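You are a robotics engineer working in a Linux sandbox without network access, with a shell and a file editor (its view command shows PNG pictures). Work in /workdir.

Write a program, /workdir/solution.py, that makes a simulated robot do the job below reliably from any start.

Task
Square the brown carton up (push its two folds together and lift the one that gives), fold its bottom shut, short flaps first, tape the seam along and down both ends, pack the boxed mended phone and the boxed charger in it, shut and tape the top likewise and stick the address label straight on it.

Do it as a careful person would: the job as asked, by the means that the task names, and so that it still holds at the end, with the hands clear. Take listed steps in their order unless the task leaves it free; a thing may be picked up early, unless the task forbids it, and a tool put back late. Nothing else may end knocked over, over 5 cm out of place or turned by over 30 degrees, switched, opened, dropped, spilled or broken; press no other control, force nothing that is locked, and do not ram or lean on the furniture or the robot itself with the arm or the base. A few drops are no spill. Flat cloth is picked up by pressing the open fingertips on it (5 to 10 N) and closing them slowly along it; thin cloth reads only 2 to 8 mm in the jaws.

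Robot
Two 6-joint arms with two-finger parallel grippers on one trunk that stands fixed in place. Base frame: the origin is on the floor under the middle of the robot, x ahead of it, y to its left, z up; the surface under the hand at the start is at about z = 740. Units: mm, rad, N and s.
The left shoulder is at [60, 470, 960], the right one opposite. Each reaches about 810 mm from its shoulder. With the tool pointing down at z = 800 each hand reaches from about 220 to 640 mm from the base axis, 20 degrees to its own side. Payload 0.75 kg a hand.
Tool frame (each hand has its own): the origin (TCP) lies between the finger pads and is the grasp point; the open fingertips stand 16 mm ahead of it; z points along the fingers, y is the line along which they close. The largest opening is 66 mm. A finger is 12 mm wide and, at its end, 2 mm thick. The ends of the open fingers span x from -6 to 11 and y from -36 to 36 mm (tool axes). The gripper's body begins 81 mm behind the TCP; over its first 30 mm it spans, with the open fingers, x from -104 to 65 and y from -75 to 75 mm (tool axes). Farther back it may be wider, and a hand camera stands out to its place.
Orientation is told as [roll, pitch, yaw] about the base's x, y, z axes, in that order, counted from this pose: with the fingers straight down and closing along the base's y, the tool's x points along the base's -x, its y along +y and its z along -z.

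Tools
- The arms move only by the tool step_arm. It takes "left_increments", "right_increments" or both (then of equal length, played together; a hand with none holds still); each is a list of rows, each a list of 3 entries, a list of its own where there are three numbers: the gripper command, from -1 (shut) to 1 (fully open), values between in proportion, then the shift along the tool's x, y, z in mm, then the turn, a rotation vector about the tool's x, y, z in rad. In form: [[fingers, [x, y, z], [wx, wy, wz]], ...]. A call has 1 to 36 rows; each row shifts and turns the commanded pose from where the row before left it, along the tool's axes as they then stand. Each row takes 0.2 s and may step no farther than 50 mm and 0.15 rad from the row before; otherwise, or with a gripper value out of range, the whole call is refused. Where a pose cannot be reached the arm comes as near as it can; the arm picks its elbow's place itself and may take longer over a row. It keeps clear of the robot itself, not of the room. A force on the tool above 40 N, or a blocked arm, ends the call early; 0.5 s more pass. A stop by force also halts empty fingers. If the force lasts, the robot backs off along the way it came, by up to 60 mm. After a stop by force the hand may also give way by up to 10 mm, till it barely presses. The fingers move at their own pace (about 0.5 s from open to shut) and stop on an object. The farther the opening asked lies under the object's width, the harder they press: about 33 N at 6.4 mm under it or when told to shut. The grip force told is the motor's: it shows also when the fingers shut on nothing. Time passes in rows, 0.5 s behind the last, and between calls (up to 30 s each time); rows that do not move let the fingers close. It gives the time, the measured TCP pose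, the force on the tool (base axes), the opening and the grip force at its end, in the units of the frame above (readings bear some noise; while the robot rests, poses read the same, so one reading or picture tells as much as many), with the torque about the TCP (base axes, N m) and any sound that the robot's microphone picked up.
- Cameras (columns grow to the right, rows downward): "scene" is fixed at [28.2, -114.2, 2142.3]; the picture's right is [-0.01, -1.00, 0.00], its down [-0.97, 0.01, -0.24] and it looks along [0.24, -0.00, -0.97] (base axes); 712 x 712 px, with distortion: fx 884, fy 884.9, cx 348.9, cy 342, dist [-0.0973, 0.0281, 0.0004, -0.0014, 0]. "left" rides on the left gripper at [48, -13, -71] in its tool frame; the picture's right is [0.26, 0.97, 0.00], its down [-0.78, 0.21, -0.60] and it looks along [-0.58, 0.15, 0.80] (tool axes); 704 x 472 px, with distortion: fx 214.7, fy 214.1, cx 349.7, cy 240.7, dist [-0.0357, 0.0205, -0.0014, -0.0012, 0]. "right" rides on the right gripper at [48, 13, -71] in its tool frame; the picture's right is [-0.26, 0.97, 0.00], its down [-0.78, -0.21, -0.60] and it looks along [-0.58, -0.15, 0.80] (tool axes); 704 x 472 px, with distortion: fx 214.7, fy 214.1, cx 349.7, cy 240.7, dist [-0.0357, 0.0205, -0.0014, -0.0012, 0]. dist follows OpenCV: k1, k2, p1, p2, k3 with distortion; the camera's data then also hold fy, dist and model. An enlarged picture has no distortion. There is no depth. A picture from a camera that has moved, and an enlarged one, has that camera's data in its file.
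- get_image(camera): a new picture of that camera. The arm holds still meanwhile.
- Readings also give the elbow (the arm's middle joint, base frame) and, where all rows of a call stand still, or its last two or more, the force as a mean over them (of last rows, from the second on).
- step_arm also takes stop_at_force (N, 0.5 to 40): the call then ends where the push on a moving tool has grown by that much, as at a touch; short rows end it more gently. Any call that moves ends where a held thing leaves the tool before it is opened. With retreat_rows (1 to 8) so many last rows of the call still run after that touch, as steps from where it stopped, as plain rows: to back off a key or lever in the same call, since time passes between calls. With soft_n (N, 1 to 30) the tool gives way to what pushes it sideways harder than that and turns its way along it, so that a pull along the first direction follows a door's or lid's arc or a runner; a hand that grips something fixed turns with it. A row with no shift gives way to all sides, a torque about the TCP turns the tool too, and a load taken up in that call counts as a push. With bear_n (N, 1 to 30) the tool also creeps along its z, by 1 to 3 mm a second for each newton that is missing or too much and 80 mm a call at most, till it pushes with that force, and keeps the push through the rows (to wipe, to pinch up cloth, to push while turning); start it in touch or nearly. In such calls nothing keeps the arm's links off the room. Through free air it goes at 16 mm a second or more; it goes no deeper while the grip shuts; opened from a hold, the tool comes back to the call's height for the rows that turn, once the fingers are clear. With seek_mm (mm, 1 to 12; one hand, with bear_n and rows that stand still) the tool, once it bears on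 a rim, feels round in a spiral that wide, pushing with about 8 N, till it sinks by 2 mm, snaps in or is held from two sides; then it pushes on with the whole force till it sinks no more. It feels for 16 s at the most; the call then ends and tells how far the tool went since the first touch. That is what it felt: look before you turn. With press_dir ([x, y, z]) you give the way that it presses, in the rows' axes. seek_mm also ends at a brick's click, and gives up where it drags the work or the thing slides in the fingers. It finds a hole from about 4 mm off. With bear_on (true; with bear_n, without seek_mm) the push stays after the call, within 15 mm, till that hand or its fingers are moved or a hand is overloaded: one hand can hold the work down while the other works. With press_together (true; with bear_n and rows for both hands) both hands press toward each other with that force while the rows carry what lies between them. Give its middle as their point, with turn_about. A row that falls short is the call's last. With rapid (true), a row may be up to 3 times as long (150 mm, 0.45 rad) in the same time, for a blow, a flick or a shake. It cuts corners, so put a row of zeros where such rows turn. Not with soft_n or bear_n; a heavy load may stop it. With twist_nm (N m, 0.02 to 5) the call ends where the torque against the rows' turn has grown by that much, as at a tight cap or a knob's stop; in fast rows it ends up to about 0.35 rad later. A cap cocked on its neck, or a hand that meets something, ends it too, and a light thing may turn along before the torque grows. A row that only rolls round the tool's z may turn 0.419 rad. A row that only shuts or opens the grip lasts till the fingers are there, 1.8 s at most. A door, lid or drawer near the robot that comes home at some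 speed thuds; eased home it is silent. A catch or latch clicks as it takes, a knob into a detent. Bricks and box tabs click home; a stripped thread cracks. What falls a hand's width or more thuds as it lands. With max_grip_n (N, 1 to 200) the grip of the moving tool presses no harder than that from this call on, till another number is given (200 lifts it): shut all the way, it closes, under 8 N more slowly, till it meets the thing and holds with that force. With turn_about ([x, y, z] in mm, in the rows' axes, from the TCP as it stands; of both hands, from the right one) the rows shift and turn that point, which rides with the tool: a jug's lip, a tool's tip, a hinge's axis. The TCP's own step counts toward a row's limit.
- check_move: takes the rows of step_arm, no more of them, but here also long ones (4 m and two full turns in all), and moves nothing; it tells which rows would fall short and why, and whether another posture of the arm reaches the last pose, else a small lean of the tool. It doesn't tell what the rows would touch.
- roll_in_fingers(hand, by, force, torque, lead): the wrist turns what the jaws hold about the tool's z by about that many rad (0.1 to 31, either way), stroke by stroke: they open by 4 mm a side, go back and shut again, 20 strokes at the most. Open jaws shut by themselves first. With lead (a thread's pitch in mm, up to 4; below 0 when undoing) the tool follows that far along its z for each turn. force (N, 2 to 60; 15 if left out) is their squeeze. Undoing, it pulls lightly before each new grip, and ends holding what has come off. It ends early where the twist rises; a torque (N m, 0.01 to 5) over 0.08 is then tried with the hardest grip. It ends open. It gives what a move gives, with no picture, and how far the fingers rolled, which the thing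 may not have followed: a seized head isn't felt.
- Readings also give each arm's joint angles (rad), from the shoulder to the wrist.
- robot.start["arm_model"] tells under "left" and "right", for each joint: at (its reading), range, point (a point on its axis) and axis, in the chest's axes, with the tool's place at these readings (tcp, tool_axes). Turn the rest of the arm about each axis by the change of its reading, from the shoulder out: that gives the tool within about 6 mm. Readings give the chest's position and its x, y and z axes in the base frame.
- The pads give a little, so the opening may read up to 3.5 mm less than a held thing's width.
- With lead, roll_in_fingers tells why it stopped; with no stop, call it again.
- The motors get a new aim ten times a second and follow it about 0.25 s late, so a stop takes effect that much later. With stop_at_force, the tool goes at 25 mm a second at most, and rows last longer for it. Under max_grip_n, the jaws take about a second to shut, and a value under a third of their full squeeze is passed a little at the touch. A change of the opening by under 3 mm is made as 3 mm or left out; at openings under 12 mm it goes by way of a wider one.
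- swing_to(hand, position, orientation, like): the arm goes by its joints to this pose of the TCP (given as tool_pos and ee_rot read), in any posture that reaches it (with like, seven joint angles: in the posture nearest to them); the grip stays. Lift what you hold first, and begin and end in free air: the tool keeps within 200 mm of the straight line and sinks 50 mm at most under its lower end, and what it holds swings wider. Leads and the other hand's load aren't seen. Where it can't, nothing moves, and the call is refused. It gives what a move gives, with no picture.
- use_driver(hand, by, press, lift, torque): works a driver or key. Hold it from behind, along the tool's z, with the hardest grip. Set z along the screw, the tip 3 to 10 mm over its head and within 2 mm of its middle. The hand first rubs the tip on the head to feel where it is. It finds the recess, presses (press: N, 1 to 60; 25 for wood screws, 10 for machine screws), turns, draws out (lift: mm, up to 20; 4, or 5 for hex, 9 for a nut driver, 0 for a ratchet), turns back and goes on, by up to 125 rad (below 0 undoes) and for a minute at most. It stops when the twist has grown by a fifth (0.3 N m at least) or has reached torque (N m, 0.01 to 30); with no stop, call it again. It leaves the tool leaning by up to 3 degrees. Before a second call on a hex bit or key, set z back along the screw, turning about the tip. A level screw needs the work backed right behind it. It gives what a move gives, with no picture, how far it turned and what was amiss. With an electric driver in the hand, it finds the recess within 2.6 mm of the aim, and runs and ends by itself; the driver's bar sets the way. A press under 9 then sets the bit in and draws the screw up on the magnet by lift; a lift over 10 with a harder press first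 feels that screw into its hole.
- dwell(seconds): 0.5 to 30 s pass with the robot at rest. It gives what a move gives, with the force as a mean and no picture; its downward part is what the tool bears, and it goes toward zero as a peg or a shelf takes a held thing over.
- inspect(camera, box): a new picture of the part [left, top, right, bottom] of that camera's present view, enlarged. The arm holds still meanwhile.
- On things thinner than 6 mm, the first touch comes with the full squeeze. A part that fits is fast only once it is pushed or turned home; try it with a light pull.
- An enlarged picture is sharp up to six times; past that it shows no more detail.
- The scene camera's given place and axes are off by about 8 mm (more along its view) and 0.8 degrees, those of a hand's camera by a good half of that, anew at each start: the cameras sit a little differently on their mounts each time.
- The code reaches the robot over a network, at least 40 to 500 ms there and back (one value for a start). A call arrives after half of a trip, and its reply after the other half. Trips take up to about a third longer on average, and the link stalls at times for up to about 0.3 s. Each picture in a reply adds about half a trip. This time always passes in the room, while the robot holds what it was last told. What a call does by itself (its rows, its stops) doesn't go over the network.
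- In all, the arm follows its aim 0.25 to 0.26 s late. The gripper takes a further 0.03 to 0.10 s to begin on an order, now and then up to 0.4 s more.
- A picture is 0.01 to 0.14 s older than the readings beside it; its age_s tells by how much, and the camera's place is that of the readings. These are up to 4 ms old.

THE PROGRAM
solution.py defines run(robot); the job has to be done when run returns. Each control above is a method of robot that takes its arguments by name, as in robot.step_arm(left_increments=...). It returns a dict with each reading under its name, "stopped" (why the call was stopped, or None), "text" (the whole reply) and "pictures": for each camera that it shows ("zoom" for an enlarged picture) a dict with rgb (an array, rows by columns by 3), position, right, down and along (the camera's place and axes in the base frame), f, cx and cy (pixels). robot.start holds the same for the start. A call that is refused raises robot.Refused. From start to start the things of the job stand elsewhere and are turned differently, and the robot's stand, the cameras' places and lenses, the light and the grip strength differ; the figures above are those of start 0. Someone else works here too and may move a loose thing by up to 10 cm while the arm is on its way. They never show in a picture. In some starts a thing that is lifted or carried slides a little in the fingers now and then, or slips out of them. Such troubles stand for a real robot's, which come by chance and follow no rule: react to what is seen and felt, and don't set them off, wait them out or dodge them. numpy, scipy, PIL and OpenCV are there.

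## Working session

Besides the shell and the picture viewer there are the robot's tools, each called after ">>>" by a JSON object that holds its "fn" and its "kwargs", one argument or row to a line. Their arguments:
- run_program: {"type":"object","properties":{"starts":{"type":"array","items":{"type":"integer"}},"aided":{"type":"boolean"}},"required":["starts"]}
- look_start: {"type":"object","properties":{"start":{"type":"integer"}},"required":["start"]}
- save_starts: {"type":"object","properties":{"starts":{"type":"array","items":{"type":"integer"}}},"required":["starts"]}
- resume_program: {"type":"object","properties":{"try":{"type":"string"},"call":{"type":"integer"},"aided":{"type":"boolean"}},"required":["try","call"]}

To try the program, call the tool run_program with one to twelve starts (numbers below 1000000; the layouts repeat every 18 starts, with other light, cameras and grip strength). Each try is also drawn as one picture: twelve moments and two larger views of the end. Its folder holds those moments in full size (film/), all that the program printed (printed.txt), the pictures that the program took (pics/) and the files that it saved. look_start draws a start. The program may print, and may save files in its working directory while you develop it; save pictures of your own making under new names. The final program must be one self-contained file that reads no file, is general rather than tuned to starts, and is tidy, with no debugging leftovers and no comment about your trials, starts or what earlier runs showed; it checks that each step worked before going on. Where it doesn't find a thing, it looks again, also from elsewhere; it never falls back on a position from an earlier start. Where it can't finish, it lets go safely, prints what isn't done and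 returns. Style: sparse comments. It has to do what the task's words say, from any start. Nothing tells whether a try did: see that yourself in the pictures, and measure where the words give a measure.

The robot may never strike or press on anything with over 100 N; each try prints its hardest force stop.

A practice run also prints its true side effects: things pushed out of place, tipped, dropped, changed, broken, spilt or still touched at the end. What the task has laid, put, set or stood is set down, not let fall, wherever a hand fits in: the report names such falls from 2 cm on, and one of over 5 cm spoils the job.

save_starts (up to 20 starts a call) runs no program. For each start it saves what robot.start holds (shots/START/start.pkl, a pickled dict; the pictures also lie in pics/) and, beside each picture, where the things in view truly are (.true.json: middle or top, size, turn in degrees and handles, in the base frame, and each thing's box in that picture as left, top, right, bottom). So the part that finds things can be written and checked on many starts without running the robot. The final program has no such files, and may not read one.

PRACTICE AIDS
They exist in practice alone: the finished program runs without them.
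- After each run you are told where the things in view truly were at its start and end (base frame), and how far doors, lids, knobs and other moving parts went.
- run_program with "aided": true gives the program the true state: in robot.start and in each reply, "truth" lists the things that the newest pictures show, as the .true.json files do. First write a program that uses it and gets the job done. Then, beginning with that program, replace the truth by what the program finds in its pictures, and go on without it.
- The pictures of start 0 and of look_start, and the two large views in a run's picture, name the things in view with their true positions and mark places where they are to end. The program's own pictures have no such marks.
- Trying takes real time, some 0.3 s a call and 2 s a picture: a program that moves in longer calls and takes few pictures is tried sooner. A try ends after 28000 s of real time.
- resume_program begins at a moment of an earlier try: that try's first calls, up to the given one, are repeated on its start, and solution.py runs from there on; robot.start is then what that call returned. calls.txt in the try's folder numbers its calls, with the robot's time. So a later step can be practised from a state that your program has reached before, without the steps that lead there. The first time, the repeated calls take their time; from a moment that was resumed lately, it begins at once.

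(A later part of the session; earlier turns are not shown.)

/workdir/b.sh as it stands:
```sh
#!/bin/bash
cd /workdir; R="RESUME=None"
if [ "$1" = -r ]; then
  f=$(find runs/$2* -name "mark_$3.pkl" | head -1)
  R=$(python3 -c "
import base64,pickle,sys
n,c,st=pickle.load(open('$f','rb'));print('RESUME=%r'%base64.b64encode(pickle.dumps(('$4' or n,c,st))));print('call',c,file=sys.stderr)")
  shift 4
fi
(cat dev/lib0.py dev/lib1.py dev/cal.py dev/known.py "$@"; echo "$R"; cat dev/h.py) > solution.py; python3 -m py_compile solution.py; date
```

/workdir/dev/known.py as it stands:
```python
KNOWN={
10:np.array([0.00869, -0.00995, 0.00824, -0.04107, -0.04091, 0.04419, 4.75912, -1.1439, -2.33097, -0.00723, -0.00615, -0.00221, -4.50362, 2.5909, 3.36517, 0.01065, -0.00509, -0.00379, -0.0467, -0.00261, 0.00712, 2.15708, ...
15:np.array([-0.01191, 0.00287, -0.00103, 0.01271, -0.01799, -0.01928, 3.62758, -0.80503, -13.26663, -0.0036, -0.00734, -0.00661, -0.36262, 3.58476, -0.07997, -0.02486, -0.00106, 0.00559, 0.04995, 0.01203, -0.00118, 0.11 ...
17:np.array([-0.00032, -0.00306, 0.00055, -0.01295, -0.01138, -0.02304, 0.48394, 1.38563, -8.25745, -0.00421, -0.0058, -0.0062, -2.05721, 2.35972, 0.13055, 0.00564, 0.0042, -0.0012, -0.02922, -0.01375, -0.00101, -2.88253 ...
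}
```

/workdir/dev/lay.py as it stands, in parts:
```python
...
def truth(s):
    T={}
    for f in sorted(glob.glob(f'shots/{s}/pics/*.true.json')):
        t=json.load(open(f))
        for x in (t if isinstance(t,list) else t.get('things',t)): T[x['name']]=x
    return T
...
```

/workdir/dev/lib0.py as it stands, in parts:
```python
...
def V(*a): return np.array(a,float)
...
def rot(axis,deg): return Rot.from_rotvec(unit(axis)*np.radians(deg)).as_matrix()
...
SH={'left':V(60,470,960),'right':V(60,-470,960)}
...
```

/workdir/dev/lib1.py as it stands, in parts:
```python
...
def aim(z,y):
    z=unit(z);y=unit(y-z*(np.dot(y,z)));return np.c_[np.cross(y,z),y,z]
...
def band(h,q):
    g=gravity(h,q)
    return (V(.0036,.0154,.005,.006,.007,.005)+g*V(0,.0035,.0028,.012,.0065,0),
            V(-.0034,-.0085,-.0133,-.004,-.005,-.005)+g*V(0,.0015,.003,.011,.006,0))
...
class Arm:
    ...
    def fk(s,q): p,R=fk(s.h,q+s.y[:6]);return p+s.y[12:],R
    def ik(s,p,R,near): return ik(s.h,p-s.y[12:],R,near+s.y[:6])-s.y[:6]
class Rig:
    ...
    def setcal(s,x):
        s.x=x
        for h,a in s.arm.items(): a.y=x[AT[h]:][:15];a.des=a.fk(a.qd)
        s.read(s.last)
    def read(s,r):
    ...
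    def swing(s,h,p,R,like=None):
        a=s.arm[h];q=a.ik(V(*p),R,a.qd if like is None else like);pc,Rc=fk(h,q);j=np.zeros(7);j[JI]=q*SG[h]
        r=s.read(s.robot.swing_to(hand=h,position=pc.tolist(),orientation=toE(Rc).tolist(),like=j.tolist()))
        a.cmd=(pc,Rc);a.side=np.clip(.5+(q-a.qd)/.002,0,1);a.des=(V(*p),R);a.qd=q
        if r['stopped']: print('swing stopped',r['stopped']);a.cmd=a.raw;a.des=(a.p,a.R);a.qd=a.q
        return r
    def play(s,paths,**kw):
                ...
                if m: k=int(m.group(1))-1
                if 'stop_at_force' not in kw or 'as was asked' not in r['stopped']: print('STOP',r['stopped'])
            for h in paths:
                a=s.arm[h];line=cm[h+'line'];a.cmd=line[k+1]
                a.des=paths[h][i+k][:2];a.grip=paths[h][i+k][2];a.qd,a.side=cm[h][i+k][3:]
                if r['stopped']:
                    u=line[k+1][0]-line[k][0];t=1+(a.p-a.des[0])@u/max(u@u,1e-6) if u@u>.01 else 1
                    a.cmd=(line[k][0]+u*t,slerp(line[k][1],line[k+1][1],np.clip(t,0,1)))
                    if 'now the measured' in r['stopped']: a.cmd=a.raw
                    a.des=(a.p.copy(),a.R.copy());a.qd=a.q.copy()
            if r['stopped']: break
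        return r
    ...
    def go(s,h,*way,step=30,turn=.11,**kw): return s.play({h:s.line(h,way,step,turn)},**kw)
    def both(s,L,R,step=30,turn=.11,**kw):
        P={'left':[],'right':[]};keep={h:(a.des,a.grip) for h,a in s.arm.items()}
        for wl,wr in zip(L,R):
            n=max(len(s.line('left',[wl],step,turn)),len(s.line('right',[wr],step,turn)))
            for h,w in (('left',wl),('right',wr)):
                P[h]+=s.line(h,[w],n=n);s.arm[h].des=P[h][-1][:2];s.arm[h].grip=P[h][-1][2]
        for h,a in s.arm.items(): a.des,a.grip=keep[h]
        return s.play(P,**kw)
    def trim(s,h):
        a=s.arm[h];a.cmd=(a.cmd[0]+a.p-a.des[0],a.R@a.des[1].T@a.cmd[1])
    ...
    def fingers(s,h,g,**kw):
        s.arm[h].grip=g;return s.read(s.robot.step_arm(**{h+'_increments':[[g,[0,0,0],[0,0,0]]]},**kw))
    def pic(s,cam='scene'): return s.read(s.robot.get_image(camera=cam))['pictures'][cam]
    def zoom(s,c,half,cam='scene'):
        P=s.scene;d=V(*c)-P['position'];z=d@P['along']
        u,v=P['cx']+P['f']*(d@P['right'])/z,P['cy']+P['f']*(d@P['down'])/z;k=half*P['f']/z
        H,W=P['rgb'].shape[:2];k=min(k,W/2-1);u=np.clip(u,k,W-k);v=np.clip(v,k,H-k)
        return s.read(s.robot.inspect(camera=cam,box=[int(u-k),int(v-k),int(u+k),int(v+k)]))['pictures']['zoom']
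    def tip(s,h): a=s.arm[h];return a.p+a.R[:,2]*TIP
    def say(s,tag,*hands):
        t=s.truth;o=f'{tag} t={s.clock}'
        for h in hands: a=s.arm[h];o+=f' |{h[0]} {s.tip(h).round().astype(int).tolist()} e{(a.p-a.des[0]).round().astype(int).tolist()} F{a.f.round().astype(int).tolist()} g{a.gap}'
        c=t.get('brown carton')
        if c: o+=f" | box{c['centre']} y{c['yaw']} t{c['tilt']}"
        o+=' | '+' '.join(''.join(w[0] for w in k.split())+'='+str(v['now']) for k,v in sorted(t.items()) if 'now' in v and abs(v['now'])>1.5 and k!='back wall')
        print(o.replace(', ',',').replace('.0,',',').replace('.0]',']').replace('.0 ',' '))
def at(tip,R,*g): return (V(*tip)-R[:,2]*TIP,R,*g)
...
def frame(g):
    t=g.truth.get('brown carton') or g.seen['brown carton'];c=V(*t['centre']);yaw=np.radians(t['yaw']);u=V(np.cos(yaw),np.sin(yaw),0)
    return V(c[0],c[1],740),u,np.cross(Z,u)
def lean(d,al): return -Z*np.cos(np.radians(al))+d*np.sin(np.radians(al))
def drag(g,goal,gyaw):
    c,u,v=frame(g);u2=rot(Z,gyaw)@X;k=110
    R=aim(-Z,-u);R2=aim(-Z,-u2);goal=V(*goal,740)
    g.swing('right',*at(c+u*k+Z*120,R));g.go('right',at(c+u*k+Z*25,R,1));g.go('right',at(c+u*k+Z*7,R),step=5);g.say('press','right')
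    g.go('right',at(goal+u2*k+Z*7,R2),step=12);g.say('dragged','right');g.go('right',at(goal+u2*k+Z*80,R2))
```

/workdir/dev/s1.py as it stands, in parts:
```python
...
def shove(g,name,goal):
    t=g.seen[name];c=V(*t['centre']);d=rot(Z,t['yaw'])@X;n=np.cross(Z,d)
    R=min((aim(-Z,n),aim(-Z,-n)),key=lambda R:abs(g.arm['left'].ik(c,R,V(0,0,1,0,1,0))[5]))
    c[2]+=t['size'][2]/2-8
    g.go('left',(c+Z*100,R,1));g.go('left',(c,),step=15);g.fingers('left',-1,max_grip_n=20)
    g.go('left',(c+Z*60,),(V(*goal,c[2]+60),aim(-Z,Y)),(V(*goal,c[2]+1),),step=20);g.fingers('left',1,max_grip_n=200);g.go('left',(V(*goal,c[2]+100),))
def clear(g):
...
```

>>> {"fn": "run_program", "kwargs": {
  "starts": [17],
  "aided": true
}}

```text
start 17: the program ran to its end; ended at 71 s after 33 calls; force stops 0; side effects: ship carton left is still touched; picture: runs/018_start17/film.png
truly, at the start (base frame, mm): brown carton middle [435.0, -138.0, 742.0], turned -92.0 degrees; boxed mended phone middle [252.0, 91.0, 765.0], turned -98.0 degrees; brown carton inside top [390.0, -136.0, 818.0], turned -92.0 degrees; boxed charger middle [347.0, 77.0, 755.0], turned 167.0 degrees; address label middle [523.0, 110.0, 815.0], turned -62.0 degrees; brown carton back wall middle [430.0, -288.0, 751.0], turned to 178.0 degrees (shut 90.0, open 0.0); brown carton back bottom flap middle [341.0, -285.0, 751.0], turned to 0.0 degrees (shut 90.0, open 0.0); brown carton back top flap middle [518.0, -291.0, 751.0], turned to 0.0 degrees (shut 90.0, open 0.0); brown carton front bottom flap middle [346.0, -135.0, 742.0], turned to 0.0 degrees (shut 90.0, open 0.0); brown carton left wall middle [436.0, -103.0, 748.0], turned to 2.0 degrees (shut 90.0, open 0.0); brown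 carton left bottom flap middle [351.0, -100.0, 748.0], turned to 0.0 degrees (shut 90.0, open 0.0); brown carton front top flap middle [523.0, -141.0, 742.0], turned to 0.0 degrees (shut 90.0, open 0.0); brown carton left top flap middle [521.0, -106.0, 748.0], turned to 0.0 degrees (shut 90.0, open 0.0); label feeder middle [546.0, 122.0, 777.0], turned -62.0 degrees; red tape gun middle [394.0, -521.0, 769.0], turned 10.0 degrees; leaflet middle [716.0, -282.0, 873.0], turned -97.0 degrees
truly, at the end (base frame, mm): brown carton middle [350.0, -106.0, 742.0], turned -91.0 degrees; boxed mended phone middle [256.0, 92.0, 765.0], turned -98.0 degrees; brown carton inside top [305.0, -105.0, 818.0], turned -91.0 degrees; boxed charger middle [401.0, 215.0, 755.0], turned -180.0 degrees; address label middle [523.0, 110.0, 815.0], turned -62.0 degrees; brown carton left wall middle [350.0, -70.0, 748.0], turned to 2.0 degrees (shut 90.0, open 0.0); brown carton left top flap middle [435.0, -71.0, 748.0], turned to 0.0 degrees (shut 90.0, open 0.0); brown carton left bottom flap middle [265.0, -70.0, 748.0], turned to 0.0 degrees (shut 90.0, open 0.0); brown carton front top flap middle [439.0, -106.0, 742.0], turned to 0.0 degrees (shut 90.0, open 0.0); brown carton front bottom flap middle [261.0, -105.0, 742.0], turned to 0.0 degrees (shut 90.0, open 0.0); brown carton back wall middle [348.0, -255.0, 751.0], turned to 178.0 degrees (shut 90.0, open 0.0); brown carton back top flap middle [437.0, -256.0, 751.0], turned to 0.0 degrees (shut 90.0, open 0.0); brown carton back bottom flap middle [260.0, -255.0, 751.0], turned to 0.0 degrees (shut 90.0, open 0.0); label feeder middle [546.0, 122.0, 777.0], turned -62.0 degrees; red tape gun middle [394.0, -521.0, 769.0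], turned 10.0 degrees; leaflet middle [716.0, -282.0, 873.0], turned -97.0 degrees
truly, parts that move: brown carton back wall turns from 90 (shut) to 0 (open) degrees: 178 at the start, 178 to 178 on the way, 178 at the end; brown carton back bottom flap turns from 90 (shut) to 0 (open) degrees: 0 at the start, 0 to 0 on the way, 0 at the end; brown carton back top flap turns from 90 (shut) to 0 (open) degrees: 0 at the start, 0 to 0 on the way, 0 at the end; brown carton front bottom flap turns from 90 (shut) to 0 (open) degrees: 0 at the start, 0 to 0 on the way, 0 at the end; brown carton left wall turns from 90 (shut) to 0 (open) degrees: 2 at the start, 2 to 2 on the way, 2 at the end; brown carton left bottom flap turns from 90 (shut) to 0 (open) degrees: 0 at the start, 0 to 0 on the way, 0 at the end; brown carton front top flap turns from 90 (shut) to 0 (open) degrees: 0 at the start, 0 to 0 on the way, 0 at the end; brown carton left top flap turns from 90 (shut) to 0 (open) degrees: 0 at the start, 0 to 0 on the way, 0 at the end
STOP stopped in row 5 (left hand): the held thing left the tool; the commanded pose is now the measured one
press t=35.3 |r [432,-248,752] e[0,0,5] F[-3,-1,17] g66 | box[435,-137,742] y-92 t0 | lw=2.0
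dragged t=37.8 |r [349,-229,752] e[4,1,5] F[7,3,3] g66 | box[351,-118,743] y-91 t1 | lw=2.0
th7 t=48.3 |l [355,-24,751] e[3,-5,10] F[-4,6,1] g0 |r [345,-331,769] e[-1,0,-1] F[-1,-1,-5] g66 | box[350,-106,742] y-91 t0 | lw=2.0
th14 t=49.7 |l [355,-24,751] e[3,-6,11] F[-4,6,1] g0 |r [346,-328,790] e[0,0,1] F[-1,0,-4] g66 | box[350,-106,742] y-91 t0 | lw=2.0
th22 t=51.2 |l [354,-23,750] e[2,-6,10] F[5,-7,-3] g0 |r [347,-325,811] e[0,0,0] F[-1,0,-4] g66 | box[350,-106,742] y-91 t0 | lw=2.0
th30 t=52.7 |l [355,-21,750] e[3,-5,10] F[5,-6,-3] g0 |r [347,-318,831] e[0,1,1] F[0,1,-4] g66 | box[350,-106,742] y-91 t0 | lw=2.0
th40 t=54.4 |l [355,-17,750] e[3,-4,10] F[5,-6,-4] g0 |r [347,-307,853] e[0,1,0] F[2,1,-3] g66 | box[350,-106,742] y-91 t0 | lw=2.0
th50 t=55.9 |l [355,-16,750] e[3,-4,10] F[4,-6,-4] g0 |r [346,-293,870] e[-1,1,-1] F[0,0,-4] g66 | box[350,-106,742] y-91 t0 | lw=2.0
th70 t=57.8 |l [355,-24,750] e[3,-4,10] F[1,-2,2] g0 |r [347,-261,894] e[0,1,0] F[0,0,-3] g66 | box[350,-106,742] y-91 t0 | lw=2.0
th90 t=59.8 |l [355,-33,751] e[3,-4,11] F[1,-1,2] g0 |r [349,-222,899] e[1,0,0] F[-4,-3,1] g66 | box[350,-106,742] y-91 t0 | lw=2.0
rel t=63.2 |l [354,-32,750] e[3,-3,10] F[1,0,1] g0 |r [346,-282,907] e[-1,1,-2] F[4,2,-2] g66 | box[350,-106,742] y-91 t0 | lw=2.0
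rel t=70.5 |l [354,-32,750] e[3,-3,9] F[2,-2,4] g0 |r [348,-292,951] e[1,0,2] F[1,0,-3] g66 | box[350,-106,742] y-91 t0 | lw=2.0
```

```bash
cd /workdir && python3 - <<'EOF'
s=open('dev/lib1.py').read()
s=s.replace("if 'now the measured' in r['stopped']: a.cmd=a.raw","if 'now the measured' in r['stopped']: a.cmd=fk(h,a.q-np.mean(band(h,a.q),0))")
s=s.replace("    def trim(s,h):","    def sync(s,h): a=s.arm[h];s.swing(h,*a.des)\n    def trim(s,h):")
open('dev/lib1.py','w').write(s)
s=open('dev/s1.py').read()
s=s.replace("g.fingers('left',-1,max_grip_n=20)","g.fingers('left',-1,max_grip_n=30);g.say('shut','left');print(g.last['left_gripper_force'])")
s=s.replace("g.go('left',(c+Z*60,),(V","g.go('left',(c+Z*60,),step=10);g.say('lift','left');print(g.truth.get(name));g.go('left',(V")
s=s.replace("g.go('left',(V(*goal,c[2]+100),))","g.go('left',(V(*goal,c[2]+100),));g.sync('left')")
open('dev/s1.py','w').write(s)
EOF
./b.sh dev/s1.py
```

```text
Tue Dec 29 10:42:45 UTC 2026
```

>>> {"fn": "run_program", "kwargs": {
  "starts": [17],
  "aided": true
}}

```text
start 17: the program ran to its end; ended at 75 s after 37 calls; force stops 0; side effects: none; picture: runs/019_start17/film.png
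truly, at the start (base frame, mm): brown carton middle [435.0, -138.0, 742.0], turned -92.0 degrees; boxed mended phone middle [252.0, 91.0, 765.0], turned -98.0 degrees; brown carton inside top [390.0, -136.0, 818.0], turned -92.0 degrees; boxed charger middle [347.0, 77.0, 755.0], turned 167.0 degrees; address label middle [523.0, 110.0, 815.0], turned -62.0 degrees; brown carton back wall middle [430.0, -288.0, 751.0], turned to 178.0 degrees (shut 90.0, open 0.0); brown carton back bottom flap middle [341.0, -285.0, 751.0], turned to 0.0 degrees (shut 90.0, open 0.0); brown carton back top flap middle [518.0, -291.0, 751.0], turned to 0.0 degrees (shut 90.0, open 0.0); brown carton front bottom flap middle [346.0, -135.0, 742.0], turned to 0.0 degrees (shut 90.0, open 0.0); brown carton left wall middle [436.0, -103.0, 748.0], turned to 2.0 degrees (shut 90.0, open 0.0); brown carton left bottom flap middle [351.0, -100.0, 748.0], turned to 0.0 degrees (shut 90.0, open 0.0); brown carton front top flap middle [523.0, -141.0, 742.0], turned to 0.0 degrees (shut 90.0, open 0.0); brown carton left top flap middle [521.0, -106.0, 748.0], turned to 0.0 degrees (shut 90.0, open 0.0); label feeder middle [546.0, 122.0, 777.0], turned -62.0 degrees; red tape gun middle [394.0, -521.0, 769.0], turned 10.0 degrees; leaflet middle [716.0, -282.0, 873.0], turned -97.0 degrees
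truly, at the end (base frame, mm): brown carton middle [356.0, -133.0, 742.0], turned -92.0 degrees; boxed mended phone middle [273.0, 210.0, 765.0], turned 1.0 degrees; brown carton inside top [311.0, -131.0, 818.0], turned -92.0 degrees; boxed charger middle [427.0, 91.0, 755.0], turned 165.0 degrees; address label middle [523.0, 110.0, 815.0], turned -62.0 degrees; brown carton left wall middle [357.0, -86.0, 784.0], turned to 30.8 degrees (shut 90.0, open 0.0); brown carton left top flap middle [442.0, -89.0, 784.0], turned to -0.0 degrees (shut 90.0, open 0.0); brown carton left bottom flap middle [272.0, -84.0, 784.0], turned to 0.0 degrees (shut 90.0, open 0.0); brown carton back wall middle [352.0, -261.0, 822.0], turned to 149.2 degrees (shut 90.0, open 0.0); brown carton front top flap middle [444.0, -136.0, 742.0], turned to 0.2 degrees (shut 90.0, open 0.0); brown carton front bottom flap middle [267.0, -130.0, 742.0], turned to 0.0 degrees (shut 90.0, open 0.0); brown carton back bottom flap middle [263.0, -259.0, 822.0], turned to 0.0 degrees (shut 90.0, open 0.0); brown carton back top flap middle [440.0, -264.0, 822.0], turned to 0.0 degrees (shut 90.0, open 0.0); brown carton right bottom flap middle [265.0, -305.0, 780.0], turned to -0.0 degrees (shut 90.0, open 0.0); label feeder middle [546.0, 122.0, 777.0], turned -62.0 degrees; red tape gun middle [394.0, -521.0, 769.0], turned 10.0 degrees
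truly, parts that move: brown carton back wall turns from 90 (shut) to 0 (open) degrees: 178 at the start, 92.5 to 178 on the way, 149.2 at the end; brown carton back bottom flap turns from 90 (shut) to 0 (open) degrees: 0 at the start, 0 to 0 on the way, 0 at the end; brown carton back top flap turns from 90 (shut) to 0 (open) degrees: 0 at the start, 0 to 0 on the way, 0 at the end; brown carton front bottom flap turns from 90 (shut) to 0 (open) degrees: 0 at the start, 0 to 0 on the way, 0 at the end; brown carton left wall turns from 90 (shut) to 0 (open) degrees: 2 at the start, 2 to 87.5 on the way, 30.8 at the end; brown carton left bottom flap turns from 90 (shut) to 0 (open) degrees: 0 at the start, 0 to 0 on the way, 0 at the end; brown carton front top flap turns from 90 (shut) to 0 (open) degrees: 0 at the start, 0 to 0.2 on the way, 0.2 at the end; brown carton left top flap turns from 90 (shut) to 0 (open) degrees: 0 at the start, 0 to 0 on the way, -0 at the end
shut t=8.5 |l [255,87,773] e[3,-4,7] F[0,0,6] g44.5 | box[435,-138,742] y-92 t0 | lw=2.0
32.2
lift t=10.6 |l [253,88,831] e[1,-3,5] F[0,1,-7] g44.5 | box[435,-138,742] y-92 t0 | lw=2.0
{'name': 'boxed mended phone', 'centre': [255.0, 92.0, 823.0], 'size': [140.0, 45.0, 50.0], 'yaw': -98.0, 'tilt': 1, 'foot_top_z': [797.0, 849.0]}
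shut t=25.9 |l [346,78,745] e[-1,1,-1] F[0,-1,2] g0 | box[435,-138,742] y-92 t0 | lw=2.0
24.9
lift t=28 |l [345,76,805] e[-1,-1,-1] F[0,2,-3] g0 | box[435,-138,742] y-92 t0 | lw=2.0
{'name': 'boxed charger', 'centre': [424.0, 91.0, 755.0], 'size': [85.0, 50.0, 30.0], 'yaw': 163.0, 'tilt': 0, 'foot_top_z': [740.0, 770.0]}
press t=39.9 |r [431,-249,752] e[0,-1,5] F[-4,-2,15] g66 | box[435,-138,742] y-92 t0 | lw=2.0
dragged t=42.3 |r [350,-228,752] e[4,2,5] F[6,2,4] g66 | box[351,-117,743] y-91 t1 | lw=2.0
th7 t=52.8 |l [357,-7,741] e[5,9,1] F[-9,26,14] g0 |r [347,-343,767] e[0,-14,-4] F[-2,-20,-4] g66.1 | box[352,-118,742] y-91 t0 | lw=6.0
th14 t=54.3 |l [358,-7,741] e[5,9,1] F[-10,26,14] g0 |r [348,-340,786] e[1,-13,-3] F[-1,-20,-1] g66.1 | box[353,-118,742] y-91 t0 | lw=13.3
th22 t=55.8 |l [359,-7,741] e[6,8,1] F[2,8,1] g0 |r [349,-334,809] e[1,-10,-1] F[-1,-14,-1] g66.1 | box[354,-118,742] y-91 t0 | lw=22.0
th30 t=57.3 |l [359,-7,741] e[6,6,1] F[3,4,1] g0 |r [350,-325,830] e[3,-8,0] F[-1,-8,-2] g66 | box[355,-119,742] y-91 t0 | lw=30.2
th40 t=59 |l [359,-6,741] e[6,4,1] F[6,-2,-1] g0 |r [350,-311,852] e[3,-4,0] F[0,-6,-2] g66 | box[354,-119,742] y-91 t0 | lw=40.3
th50 t=60.4 |l [359,-6,741] e[6,3,1] F[6,-2,-2] g0 |r [350,-295,870] e[2,-3,0] F[0,-5,-1] g66 | box[354,-118,742] y-91 t0 | lw=49.3
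th70 t=62.2 |l [360,-10,741] e[7,7,1] F[-1,10,9] g0 |r [349,-261,895] e[0,-1,1] F[1,-2,-3] g66 | box[354,-123,743] y-92 t0 | lw=67.4
th90 t=64.4 |l [362,-18,741] e[9,9,1] F[-3,16,12] g0 |r [354,-218,908] e[5,2,9] F[-4,-5,11] g65.5 | box[357,-130,743] y-91 t1 | lw=87.5
rel t=67.7 |l [362,-19,741] e[9,8,1] F[0,9,8] g0 |r [348,-280,908] e[0,0,-1] F[5,3,-2] g66 | box[354,-131,751] y-93 t4 | lw=57.4
rel t=74.9 |l [361,-20,741] e[8,7,1] F[-2,9,10] g0 |r [348,-292,952] e[0,-1,3] F[1,0,-3] g66 | box[356,-133,742] y-92 t0 | lw=30.8
```

```bash
cd /workdir
cat > dev/s2.py <<'EOF'
def creases(g):
    u=g.u;c,u,v=frame(g);A=c-u*110;RR=aim(lean(-u,18),-u)
    def P(th,press,back=0):
        t=np.radians(th);top=A+u*(220+150*np.cos(t))+Z*(7.2+150*np.sin(t))
        return at(top+u*(3.6/np.sin(t)+max(0,17*np.tan(t-np.pi/2))+back-2)-Z*(20.4+press)+RR[:,1]*33,RR,1)
    g.go('right',P(88,5),step=6);g.say('hold','right')
    a=g.arm['left'];g.go('left',(a.des[0]-u*20+Z*5,),(a.des[0]-u*120+Z*150,));g.say('left off','right')
    for th,wait in ((110,0),(135,0),(135,20),(135,0)):
        g.go('right',*[P(t,6) for t in range(92,th+1,4)],P(th,7),step=8);g.say(f'to{th}','right')
        if wait: g.read(g.robot.dwell(seconds=wait))
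        g.go('right',*[P(t,3) for t in range(th,89,-5)],step=8);g.say('  90','right')
        for t in (80,70,60,50):
            g.go('right',P(t+5,-3),P(t,-3),step=8);g.say(f'  {t}','right')
            if g.truth['left wall']['now']>t+5: break
        g.go('right',*[P(k,2) for k in range(t,91,5)],step=8)
STEPS=[creases]
EOF
./b.sh -r 019 creases creases dev/s1.py dev/s2.py
```

```text
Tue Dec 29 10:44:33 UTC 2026call 34
```

>>> {"fn": "resume_program", "kwargs": {
  "try": "019_start17",
  "call": 34,
  "aided": true
}}

```text
start 17: the program ran to its end; ended at 140 s after 20 calls; force stops 0; side effects: ship carton right is still touched; ship carton back is still touched; ship carton does not stay where it was left; picture: runs/020_start17/film.png
truly, at the start (base frame, mm): brown carton middle [435.0, -138.0, 742.0], turned -92.0 degrees; boxed mended phone middle [252.0, 91.0, 765.0], turned -98.0 degrees; brown carton inside top [390.0, -136.0, 818.0], turned -92.0 degrees; boxed charger middle [347.0, 77.0, 755.0], turned 167.0 degrees; address label middle [523.0, 110.0, 815.0], turned -62.0 degrees; brown carton back wall middle [430.0, -288.0, 751.0], turned to 178.0 degrees (shut 90.0, open 0.0); brown carton back bottom flap middle [341.0, -285.0, 751.0], turned to 0.0 degrees (shut 90.0, open 0.0); brown carton back top flap middle [518.0, -291.0, 751.0], turned to 0.0 degrees (shut 90.0, open 0.0); brown carton front bottom flap middle [346.0, -135.0, 742.0], turned to 0.0 degrees (shut 90.0, open 0.0); brown carton left wall middle [436.0, -103.0, 748.0], turned to 2.0 degrees (shut 90.0, open 0.0); brown carton left bottom flap middle [351.0, -100.0, 748.0], turned to 0.0 degrees (shut 90.0, open 0.0); brown carton front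 top flap middle [523.0, -141.0, 742.0], turned to 0.0 degrees (shut 90.0, open 0.0); brown carton left top flap middle [521.0, -106.0, 748.0], turned to 0.0 degrees (shut 90.0, open 0.0); label feeder middle [546.0, 122.0, 777.0], turned -62.0 degrees; red tape gun middle [394.0, -521.0, 769.0], turned 10.0 degrees; leaflet middle [716.0, -282.0, 873.0], turned -97.0 degrees
truly, at the end (base frame, mm): brown carton middle [347.0, -225.0, 748.0], turned -88.0 degrees; boxed mended phone middle [273.0, 210.0, 765.0], turned 1.0 degrees; brown carton inside top [305.0, -222.0, 826.0], turned -88.0 degrees; boxed charger middle [427.0, 91.0, 755.0], turned 165.0 degrees; address label middle [523.0, 110.0, 815.0], turned -62.0 degrees; brown carton back wall middle [348.0, -132.0, 870.0], turned to 54.9 degrees (shut 90.0, open 0.0); brown carton right wall middle [351.0, -290.0, 816.0], turned to 125.1 degrees (shut 90.0, open 0.0); brown carton back top flap middle [437.0, -130.0, 868.0], turned to 0.0 degrees (shut 90.0, open 0.0); brown carton back bottom flap middle [259.0, -135.0, 873.0], turned to 0.0 degrees (shut 90.0, open 0.0); brown carton right top flap middle [436.0, -287.0, 813.0], turned to 0.0 degrees (shut 90.0, open 0.0); brown carton right bottom flap middle [266.0, -292.0, 818.0], turned to 0.0 degrees (shut 90.0, open 0.0); brown carton left wall middle [344.0, -67.0, 803.0], turned to 125.1 degrees (shut 90.0, open 0.0); brown carton front bottom flap middle [259.0, -227.0, 751.0], turned to 0.4 degrees (shut 90.0, open 0.0); brown carton left top flap middle [429.0, -65.0, 801.0], turned to 0.0 degrees (shut 90.0, open 0.0); brown carton left bottom flap middle [260.0, -70.0, 805.0], turned to 0.0 degrees (shut 90.0, open 0.0); label feeder middle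 [546.0, 122.0, 777.0], turned -62.0 degrees
truly, parts that move: brown carton back wall turns from 90 (shut) to 0 (open) degrees: 178 at the start, 45 to 178 on the way, 54.9 at the end; brown carton back bottom flap turns from 90 (shut) to 0 (open) degrees: 0 at the start, 0 to 0 on the way, 0 at the end; brown carton back top flap turns from 90 (shut) to 0 (open) degrees: 0 at the start, 0 to 0 on the way, 0 at the end; brown carton front bottom flap turns from 90 (shut) to 0 (open) degrees: 0 at the start, 0 to 0.4 on the way, 0.4 at the end; brown carton left wall turns from 90 (shut) to 0 (open) degrees: 2 at the start, 2 to 135 on the way, 125.1 at the end; brown carton left bottom flap turns from 90 (shut) to 0 (open) degrees: 0 at the start, 0 to 0 on the way, 0 at the end; brown carton front top flap turns from 90 (shut) to 0 (open) degrees: 0 at the start, 0 to 1.6 on the way, 1.5 at the end; brown carton left top flap turns from 90 (shut) to 0 (open) degrees: 0 at the start, 0 to 0 on the way, 0 at the end
hold t=66.6 |r [356,-205,905] e[0,10,23] F[-14,-4,26] g64.8 | box[357,-131,743] y-91 t1 | lw=92.5 rw=92.5
left off t=68.9 |r [356,-205,905] e[0,10,23] F[-11,-3,25] g64.8 | box[357,-131,742] y-91 t0 | lw=91.8 rw=91.8
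to110 t=72 |r [359,-151,890] e[2,14,19] F[-3,3,12] g64.4 | box[359,-137,742] y-91 t0 | lw=115.9 rw=115.9
  90 t=74.7 |r [355,-207,886] e[-1,3,2] F[5,4,0] g65.8 | box[354,-200,742] y-89 t0 | lw=118.3 rw=118.3
  80 t=76.3 |r [356,-231,895] e[0,5,7] F[2,5,7] g65.4 | box[354,-207,742] y-89 t0 | lw=111.1 rw=111.1
to135 t=83.4 |r [367,-119,862] e[9,3,26] F[-7,-13,28] g66 | box[363,-147,742] y-91 t0 | lw=135 rw=135.0
  90 t=88 |r [356,-208,883] e[0,3,-1] F[4,4,-1] g65.9 | box[350,-208,742] y-89 t1 | lw=121.2 rw=121.2
  80 t=89.8 |r [356,-234,887] e[1,2,-1] F[5,4,-2] g66 | box[350,-229,743] y-89 t1 | lw=118.7 rw=118.7
to135 t=97.1 |r [366,-117,862] e[8,5,26] F[-4,-12,29] g65.9 | box[362,-145,742] y-90 t0 | lw=135 rw=135.0
  90 t=122.6 |r [355,-208,883] e[0,2,-1] F[5,5,-1] g65.9 | box[347,-210,743] y-88 t2 | ftf=1.6 lw=121.7 rw=121.7
  80 t=124.3 |r [356,-234,886] e[1,3,-2] F[5,2,-1] g66 | box[349,-231,743] y-88 t1 | lw=119.7 rw=119.7
to135 t=131.4 |r [367,-119,862] e[9,3,26] F[-6,-14,30] g65.9 | box[362,-147,742] y-90 t0 | lw=135 rw=135.0
  90 t=136.1 |r [356,-208,882] e[1,2,-2] F[5,3,-2] g65.9 | box[348,-211,743] y-88 t2 | lw=122.2 rw=122.2
  80 t=137.7 |r [356,-234,886] e[1,2,-2] F[6,3,-1] g66 | box[348,-231,743] y-88 t1 | lw=119.7 rw=119.7
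```

```bash
cd /workdir && cat > dev/s2.py <<'EOF'
def rel(g):
    a=g.arm['right'];g.go('right',(a.des[0]+Z*15,),step=3);g.say('up15','right')
    g.go('right',(a.des[0]+Z*25,),step=3);g.say('up40','right')
    g.go('right',(a.des[0]+Z*50,),step=10);g.say('up90','right')
    g.go('right',(V(300,-420,1000),aim(-Z,Y),-1));g.pic();g.say('away','right')
    g.read(g.robot.dwell(seconds=20));g.say('wait','right');g.zoom(V(350,-200,800),220)
STEPS=[rel]
EOF
./b.sh -r 020 end rel dev/s1.py dev/s2.py
```

```text
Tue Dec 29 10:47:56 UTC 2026call 54
```

>>> {"fn": "resume_program", "kwargs": {
  "try": "020_start17",
  "call": 54,
  "aided": true
}}

```text
start 17: the program ran to its end; ended at 171 s after 8 calls; force stops 0; side effects: ship carton right is still touched; ship carton back is still touched; ship carton front bottom is still touched; picture: runs/021_start17/film.png
truly, at the start (base frame, mm): brown carton middle [435.0, -138.0, 742.0], turned -92.0 degrees; boxed mended phone middle [252.0, 91.0, 765.0], turned -98.0 degrees; brown carton inside top [390.0, -136.0, 818.0], turned -92.0 degrees; boxed charger middle [347.0, 77.0, 755.0], turned 167.0 degrees; address label middle [523.0, 110.0, 815.0], turned -62.0 degrees; brown carton back wall middle [430.0, -288.0, 751.0], turned to 178.0 degrees (shut 90.0, open 0.0); brown carton back bottom flap middle [341.0, -285.0, 751.0], turned to 0.0 degrees (shut 90.0, open 0.0); brown carton back top flap middle [518.0, -291.0, 751.0], turned to 0.0 degrees (shut 90.0, open 0.0); brown carton front bottom flap middle [346.0, -135.0, 742.0], turned to 0.0 degrees (shut 90.0, open 0.0); brown carton left wall middle [436.0, -103.0, 748.0], turned to 2.0 degrees (shut 90.0, open 0.0); brown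 carton left bottom flap middle [351.0, -100.0, 748.0], turned to 0.0 degrees (shut 90.0, open 0.0); brown carton front top flap middle [523.0, -141.0, 742.0], turned to 0.0 degrees (shut 90.0, open 0.0); brown carton left top flap middle [521.0, -106.0, 748.0], turned to 0.0 degrees (shut 90.0, open 0.0); label feeder middle [546.0, 122.0, 777.0], turned -62.0 degrees; red tape gun middle [394.0, -521.0, 769.0], turned 10.0 degrees; leaflet middle [716.0, -282.0, 873.0], turned -97.0 degrees
truly, at the end (base frame, mm): brown carton middle [301.0, -482.0, 825.0], turned -91.0 degrees; boxed mended phone middle [273.0, 210.0, 765.0], turned 1.0 degrees; boxed charger middle [427.0, 91.0, 755.0], turned 165.0 degrees; address label middle [523.0, 110.0, 815.0], turned -62.0 degrees; brown carton right wall middle [298.0, -489.0, 947.0], turned to 101.8 degrees (shut 90.0, open 0.0); brown carton right top flap middle [383.0, -489.0, 948.0], turned to 0.0 degrees (shut 90.0, open 0.0); brown carton back wall middle [299.0, -349.0, 901.0], turned to 78.2 degrees (shut 90.0, open 0.0); brown carton right bottom flap middle [214.0, -489.0, 945.0], turned to 0.0 degrees (shut 90.0, open 0.0); brown carton back top flap middle [388.0, -349.0, 902.0], turned to 0.0 degrees (shut 90.0, open 0.0); brown carton back bottom flap middle [210.0, -348.0, 900.0], turned to -0.5 degrees (shut 90.0, open 0.0); brown carton front bottom flap middle [212.0, -481.0, 824.0], turned to 1.1 degrees (shut 90.0, open 0.0); label feeder middle [546.0, 122.0, 777.0], turned -62.0 degrees; brown carton left wall middle [301.0, -342.0, 779.0], turned to 101.8 degrees (shut 90.0, open 0.0); brown carton left top flap middle [386.0, -342.0, 781.0], turned to 1.3 degrees (shut 90.0, open 0.0); brown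 carton left bottom flap middle [216.0, -342.0, 777.0], turned to -0.0 degrees (shut 90.0, open 0.0); grey caddy middle [391.0, 390.0, 764.0], turned -90.0 degrees
truly, parts that move: brown carton back wall turns from 90 (shut) to 0 (open) degrees: 178 at the start, 45 to 178 on the way, 78.2 at the end; brown carton back bottom flap turns from 90 (shut) to 0 (open) degrees: 0 at the start, -0.5 to 0 on the way, -0.5 at the end; brown carton back top flap turns from 90 (shut) to 0 (open) degrees: 0 at the start, 0 to 0 on the way, 0 at the end; brown carton front bottom flap turns from 90 (shut) to 0 (open) degrees: 0 at the start, 0 to 1.1 on the way, 1.1 at the end; brown carton left wall turns from 90 (shut) to 0 (open) degrees: 2 at the start, 2 to 135 on the way, 101.8 at the end; brown carton left bottom flap turns from 90 (shut) to 0 (open) degrees: 0 at the start, 0 to 0 on the way, -0 at the end; brown carton front top flap turns from 90 (shut) to 0 (open) degrees: 0 at the start, 0 to 0 on the way, 0 at the end; brown carton left top flap turns from 90 (shut) to 0 (open) degrees: 0 at the start, 0 to 1.3 on the way, 1.3 at the end
up15 t=142 |r [356,-208,898] e[0,2,-2] F[0,0,-3] g66 | box[348,-223,755] y-88 t6 | lw=121.4 rw=121.4
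up40 t=144.7 |r [356,-209,923] e[0,1,-2] F[0,0,-4] g66 | box[347,-226,768] y-88 t13 | lw=114.7 rw=114.7
up90 t=146.5 |r [356,-208,973] e[0,2,-2] F[0,0,-3] g66 | box[346,-240,794] y-87 t28 | lw=102.2 rw=102.2
away t=149 |r [303,-417,983] e[3,2,-1] F[5,2,-1] g2.8 | box[301,-481,825] y-90 t49 | lw=101.9 rw=101.9
wait t=170.4 |r [301,-420,983] e[1,0,-1] F[3,2,-1] g2.6 | box[301,-482,825] y-91 t49 | lw=101.8 rw=101.8
```

```bash
cd /workdir
cat > dev/s1.py <<'EOF'
def setup(g):
    g.setcal(KNOWN[17]);g.pic()
    for h in SH: g.sync(h)
def shove(g,name,goal):
    for attempt in range(3):
        t=g.seen[name];c=V(*t['centre']);d=rot(Z,t['yaw'])@X;n=np.cross(Z,d)
        if np.linalg.norm(c[:2]-goal)<20: return
        R=min((aim(-Z,n),aim(-Z,-n)),key=lambda R:abs(g.arm['left'].ik(c,R,V(0,0,1,0,1,0))[5]))
        c[2]+=t['size'][2]/2-8
        g.go('left',(c+Z*100,R,1));g.sync('left');g.pic('left')
        if np.linalg.norm(V(*g.seen[name]['centre'])[:2]-c[:2])>4: continue
        g.go('left',(c,),step=15);g.fingers('left',-1,max_grip_n=30)
        g.go('left',(c+Z*60,),(V(*goal,c[2]+60),aim(-Z,Y)),(V(*goal,c[2]+1),),step=20);g.fingers('left',1,max_grip_n=200);g.go('left',(g.arm['left'].des[0]+Z*100,));g.sync('left');g.pic()
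def clear(g):
    shove(g,'boxed mended phone',(275,215));shove(g,'boxed charger',(400,220))
    drag(g,(365,-120),-90)
def square(g):
    g.pic();c,u,v=frame(g);A=c-u*110
    def to(f,*ps,step=8):
        P=[f(*p) for p in ps];g.both([p[0] for p in P],[p[1] for p in P],step=step)
    def notch(th,pre,tl,tr):
        k=A+u*(220+150*np.cos(np.radians(th)))+Z*(150*np.sin(np.radians(th))+5);RR=aim(lean(-u,tr),-u)
        return at(A+u*(pre*.4-2),aim(lean(u,tl),-u),-1),at(k-u*(pre*.6-2)+RR[:,1]*33,RR,1)
    l,r=notch(2,-20,28,12)
    g.both([(l[0]+Z*100,*l[1:]),(l[0]+Z*20,*l[1:])],[(r[0]+Z*60,*r[1:]),(r[0]+Z*20,*r[1:])])
    to(notch,(2,-20,28,12),(2,-4,28,12),step=6);to(notch,(2,14,28,12),(2,28,28,12),step=4)
    to(notch,(7,28,28,12),(14,28,28,14),(22,24,28,16),(30,20,28,18),(40,14,28,20),(50,10,28,22),(60,7,30,25),(70,6,32,25),(80,5,35,25));g.say('80','left','right')
    to(notch,(70,3,35,25),(60,2,35,25),(50,0,35,25));g.say('50','left','right')
    to(notch,(40,-1,35,25),(30,-4,35,25));g.say('30','left','right')
    a=g.arm['right'];g.go('right',(a.des[0]+u*40+Z*15,));g.say('free','left','right')
    th0=g.truth['left wall']['now'];c,u,v=frame(g);A=c-u*110
    def top(th): t=np.radians(th);return A+u*(220+150*np.cos(t))+Z*(7.2+150*np.sin(t))
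    def straddle(th,pre,lift=4):
        t=np.radians(th);RR=aim(lean(-u,30),-u);z=7.2+150*np.sin(t)+lift-33
        cu,cz=220+150*np.cos(t)+3.6*np.sin(t),3.6+150*np.sin(t)-3.6*np.cos(t)
        tu=max(cu-(cz-z)*np.tan(np.radians(30)),220+3.6/np.sin(t)+(z-3.6)/np.tan(t))
        return at(A+u*(pre*.4-2),aim(lean(u,38),-u),-1),at(A+u*(tu-pre*.6)+Z*z+RR[:,1]*33,RR,1)
    to(straddle,(th0,-30,15),(th0,-20),(th0,2))
    to(straddle,*[(t,4) for t in np.linspace(th0,86,8)[1:]]);g.say('86','left','right')
    lead=g.tip('right')+a.R[:,1]*33;c,u,v=frame(g);A=c-u*110;th=g.truth['left wall']['now'];k=(top(th)-lead)@u
    def P(th,press,tr=4):
        RR=aim(lean(-u,tr),-u);return at(top(th)-u*k-Z*press-RR[:,1]*33,RR,1)
    g.go('right',P(th,4,30),P(th,4,15),P(th,4),step=4,turn=.06);g.say('top','left','right')
    l=g.arm['left'];g.go('left',(l.des[0]-u*20+Z*5,),(l.des[0]-u*120+Z*150,));g.say('left off','right')
    for m in (118,126,134):
        g.go('right',*[P(t,4) for t in np.linspace(th,m,10)],step=8);g.say(f'to{m}','right')
        g.go('right',*[P(t,1) for t in np.linspace(m,95,6)],P(92,-15),step=8);g.say('  off','right')
        c,u,v=frame(g);A=c-u*110;th=g.truth['left wall']['now']
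        g.go('right',P(th,-15),P(th,4),step=6) if m<134 else 0
    g.go('right',(a.des[0]+Z*60,))
def flaps(g):
    g.pic();c,u,v=frame(g);th=np.radians(g.truth['left wall']['now']);H=c+u*150*np.cos(th)+Z*(3.6+150*np.sin(th))-v*50.5
    g.fingers('right',-1)
    def P(a,r=45):
        t=np.radians(a);R=aim(lean(v,min(a,45)*.8),-u);return at(H+(-v*np.cos(t)-Z*np.sin(t))*r+(Z*np.cos(t)-v*np.sin(t))*5,R,-1)
    for m in (30,60,90,110):
        g.go('right',(P(0)[0]+Z*30,P(0)[1]),*[P(a) for a in range(0,m+1,10)],step=10);g.say(f'flap{m}','right')
        g.go('right',*[P(a) for a in range(m,-11,-10)],step=10);g.say('   off','right')
STEPS=[setup,clear,square,flaps]
EOF
./b.sh dev/s1.py
```

```text
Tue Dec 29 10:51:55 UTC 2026
```

>>> {"fn": "run_program", "kwargs": {
  "starts": [17],
  "aided": true
}}

```text
start 17: the program ran to its end; ended at 171 s after 61 calls; force stops 0; side effects: none; picture: runs/022_start17/film.png
truly, at the start (base frame, mm): brown carton middle [435.0, -138.0, 742.0], turned -92.0 degrees; boxed mended phone middle [252.0, 91.0, 765.0], turned -98.0 degrees; brown carton inside top [390.0, -136.0, 818.0], turned -92.0 degrees; boxed charger middle [347.0, 77.0, 755.0], turned 167.0 degrees; address label middle [523.0, 110.0, 815.0], turned -62.0 degrees; brown carton back wall middle [430.0, -288.0, 751.0], turned to 178.0 degrees (shut 90.0, open 0.0); brown carton back bottom flap middle [341.0, -285.0, 751.0], turned to 0.0 degrees (shut 90.0, open 0.0); brown carton back top flap middle [518.0, -291.0, 751.0], turned to 0.0 degrees (shut 90.0, open 0.0); brown carton front bottom flap middle [346.0, -135.0, 742.0], turned to 0.0 degrees (shut 90.0, open 0.0); brown carton left wall middle [436.0, -103.0, 748.0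], turned to 2.0 degrees (shut 90.0, open 0.0); brown carton left bottom flap middle [351.0, -100.0, 748.0], turned to 0.0 degrees (shut 90.0, open 0.0); brown carton front top flap middle [523.0, -141.0, 742.0], turned to 0.0 degrees (shut 90.0, open 0.0); brown carton left top flap middle [521.0, -106.0, 748.0], turned to 0.0 degrees (shut 90.0, open 0.0); label feeder middle [546.0, 122.0, 777.0], turned -62.0 degrees; red tape gun middle [394.0, -521.0, 769.0], turned 10.0 degrees; leaflet middle [716.0, -282.0, 873.0], turned -97.0 degrees
truly, at the end (base frame, mm): brown carton middle [375.0, -6.0, 742.0], turned -87.0 degrees; boxed mended phone middle [273.0, 216.0, 765.0], turned 0.0 degrees; brown carton inside top [331.0, -9.0, 818.0], turned -87.0 degrees; boxed charger middle [401.0, 220.0, 755.0], turned 180.0 degrees; address label middle [523.0, 110.0, 815.0], turned -62.0 degrees; brown carton back bottom flap middle [295.0, -160.0, 762.0], turned to 0.5 degrees (shut 90.0, open 0.0); brown carton back wall middle [383.0, -155.0, 762.0], turned to 173.6 degrees (shut 90.0, open 0.0); brown carton front bottom flap middle [287.0, -11.0, 742.0], turned to 0.0 degrees (shut 90.0, open 0.0); brown carton left wall middle [373.0, 29.0, 754.0], turned to 6.4 degrees (shut 90.0, open 0.0); brown carton left bottom flap middle [288.0, 25.0, 754.0], turned to 0.0 degrees (shut 90.0, open 0.0); brown carton left top flap middle [458.0, 34.0, 754.0], turned to -0.1 degrees (shut 90.0, open 0.0); brown carton back top flap middle [472.0, -150.0, 762.0], turned to 0.0 degrees (shut 90.0, open 0.0); label feeder middle [546.0, 122.0, 777.0], turned -62.0 degrees; brown carton front top flap middle [464.0, -1.0, 742.0], turned to 0.5 degrees (shut 90.0, open 0.0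); grey caddy middle [391.0, 390.0, 764.0], turned -90.0 degrees; red tape gun middle [394.0, -521.0, 769.0], turned 10.0 degrees
truly, parts that move: brown carton back wall turns from 90 (shut) to 0 (open) degrees: 178 at the start, 100.7 to 178 on the way, 173.6 at the end; brown carton back bottom flap turns from 90 (shut) to 0 (open) degrees: 0 at the start, 0 to 0.5 on the way, 0.5 at the end; brown carton back top flap turns from 90 (shut) to 0 (open) degrees: 0 at the start, 0 to 0 on the way, 0 at the end; brown carton front bottom flap turns from 90 (shut) to 0 (open) degrees: 0 at the start, 0 to 0 on the way, 0 at the end; brown carton left wall turns from 90 (shut) to 0 (open) degrees: 2 at the start, 2 to 79.3 on the way, 6.4 at the end; brown carton left bottom flap turns from 90 (shut) to 0 (open) degrees: 0 at the start, 0 to 0 on the way, 0 at the end; brown carton front top flap turns from 90 (shut) to 0 (open) degrees: 0 at the start, 0 to 1.3 on the way, 0.5 at the end; brown carton left top flap turns from 90 (shut) to 0 (open) degrees: 0 at the start, -0.1 to 0 on the way, -0.1 at the end
press t=44.8 |r [432,-248,752] e[1,0,5] F[-4,-2,16] g65.9 | box[435,-137,742] y-92 t0 | lw=2.0
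dragged t=46.8 |r [370,-230,752] e[5,0,5] F[8,3,3] g66 | box[372,-119,743] y-91 t1 | lw=2.0
80 t=63.3 |l [379,-6,741] e[5,3,1] F[7,-4,-2] g0 |r [370,-227,908] e[1,-2,1] F[-4,-4,0] g66 | box[374,-120,744] y-92 t0 | lw=79.3
50 t=66.5 |l [377,-6,741] e[4,2,1] F[5,-4,-3] g0 |r [368,-297,873] e[0,1,-1] F[0,1,2] g66 | box[374,-118,742] y-92 t0 | lw=26.2
30 t=69 |l [375,-5,741] e[2,1,1] F[4,-5,-4] g0 |r [366,-333,834] e[-1,1,0] F[0,0,3] g66 | box[374,-118,742] y-92 t0 | lw=26.1
free t=70.2 |l [375,-5,741] e[2,1,1] F[5,-5,-4] g0 |r [366,-373,850] e[-1,0,1] F[0,0,-4] g66 | box[374,-118,742] y-92 t0 | lw=26.1
86 t=78.4 |l [380,-6,741] e[2,2,1] F[-5,10,6] g0 |r [384,-226,893] e[13,-17,9] F[-6,-25,16] g66.5 | box[380,-119,754] y-89 t6 | lw=71.8
top t=82.5 |l [380,-6,741] e[2,2,1] F[-5,10,8] g0 |r [386,-227,898] e[4,4,14] F[-6,-7,11] g66.2 | box[382,-120,747] y-87 t3 | lw=76.7
left off t=84.9 |r [386,-228,894] e[4,3,11] F[-4,-6,9] g66.2 | box[382,-119,744] y-87 t1 | lw=77.5
to118 t=89.5 |r [380,-114,874] e[0,-1,1] F[-4,-6,-1] g66 | box[374,-5,742] y-88 t0 | lw=32.3
  off t=93.2 |r [381,-178,910] e[0,1,0] F[0,0,-5] g66 | box[374,-5,742] y-88 t0 | lw=32.3
to126 t=106.8 |r [372,17,865] e[-1,-1,3] F[-6,-10,0] g66 | box[374,-5,742] y-88 t0 | lw=28.8
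  off t=111.6 |r [374,-66,908] e[-1,-1,-2] F[5,7,-2] g66 | box[374,-5,742] y-88 t0 | lw=28.8
to134 t=127.8 |r [374,32,852] e[1,-2,3] F[-7,-11,-2] g66 | box[374,-5,742] y-88 t0 | lw=25.7
  off t=132.4 |r [376,-65,909] e[0,0,0] F[6,7,0] g66 | box[374,-5,742] y-88 t0 | lw=25.7
flap30 t=142.2 |r [287,-144,792] e[0,-1,1] F[1,0,2] g0 | box[374,-5,742] y-88 t0 | lw=15.8
   off t=145 |r [285,-145,824] e[1,-1,3] F[-5,-4,1] g0 | box[374,-5,742] y-88 t0 | lw=15.2
flap60 t=149 |r [301,-143,775] e[-1,0,3] F[-2,-4,3] g0 | box[374,-5,742] y-88 t0 | lw=8.6
   off t=152.5 |r [284,-144,824] e[-1,-1,3] F[-4,-4,1] g0 | box[374,-5,742] y-88 t0 | lw=10.2
flap90 t=157.2 |r [323,-142,767] e[0,0,3] F[-4,-3,3] g0 | box[375,-5,742] y-87 t0 | lw=5.5
   off t=161.3 |r [286,-144,824] e[1,-1,2] F[-4,-5,0] g0 | box[374,-6,742] y-88 t0 | lw=7.6
flap110 t=166.4 |r [338,-142,767] e[-1,-1,3] F[-2,-4,2] g0 | box[376,-6,742] y-87 t0 | lw=5.6
   off t=170.9 |r [286,-145,824] e[1,-2,3] F[-4,-3,1] g0 | box[375,-6,742] y-87 t0 | lw=6.4
```

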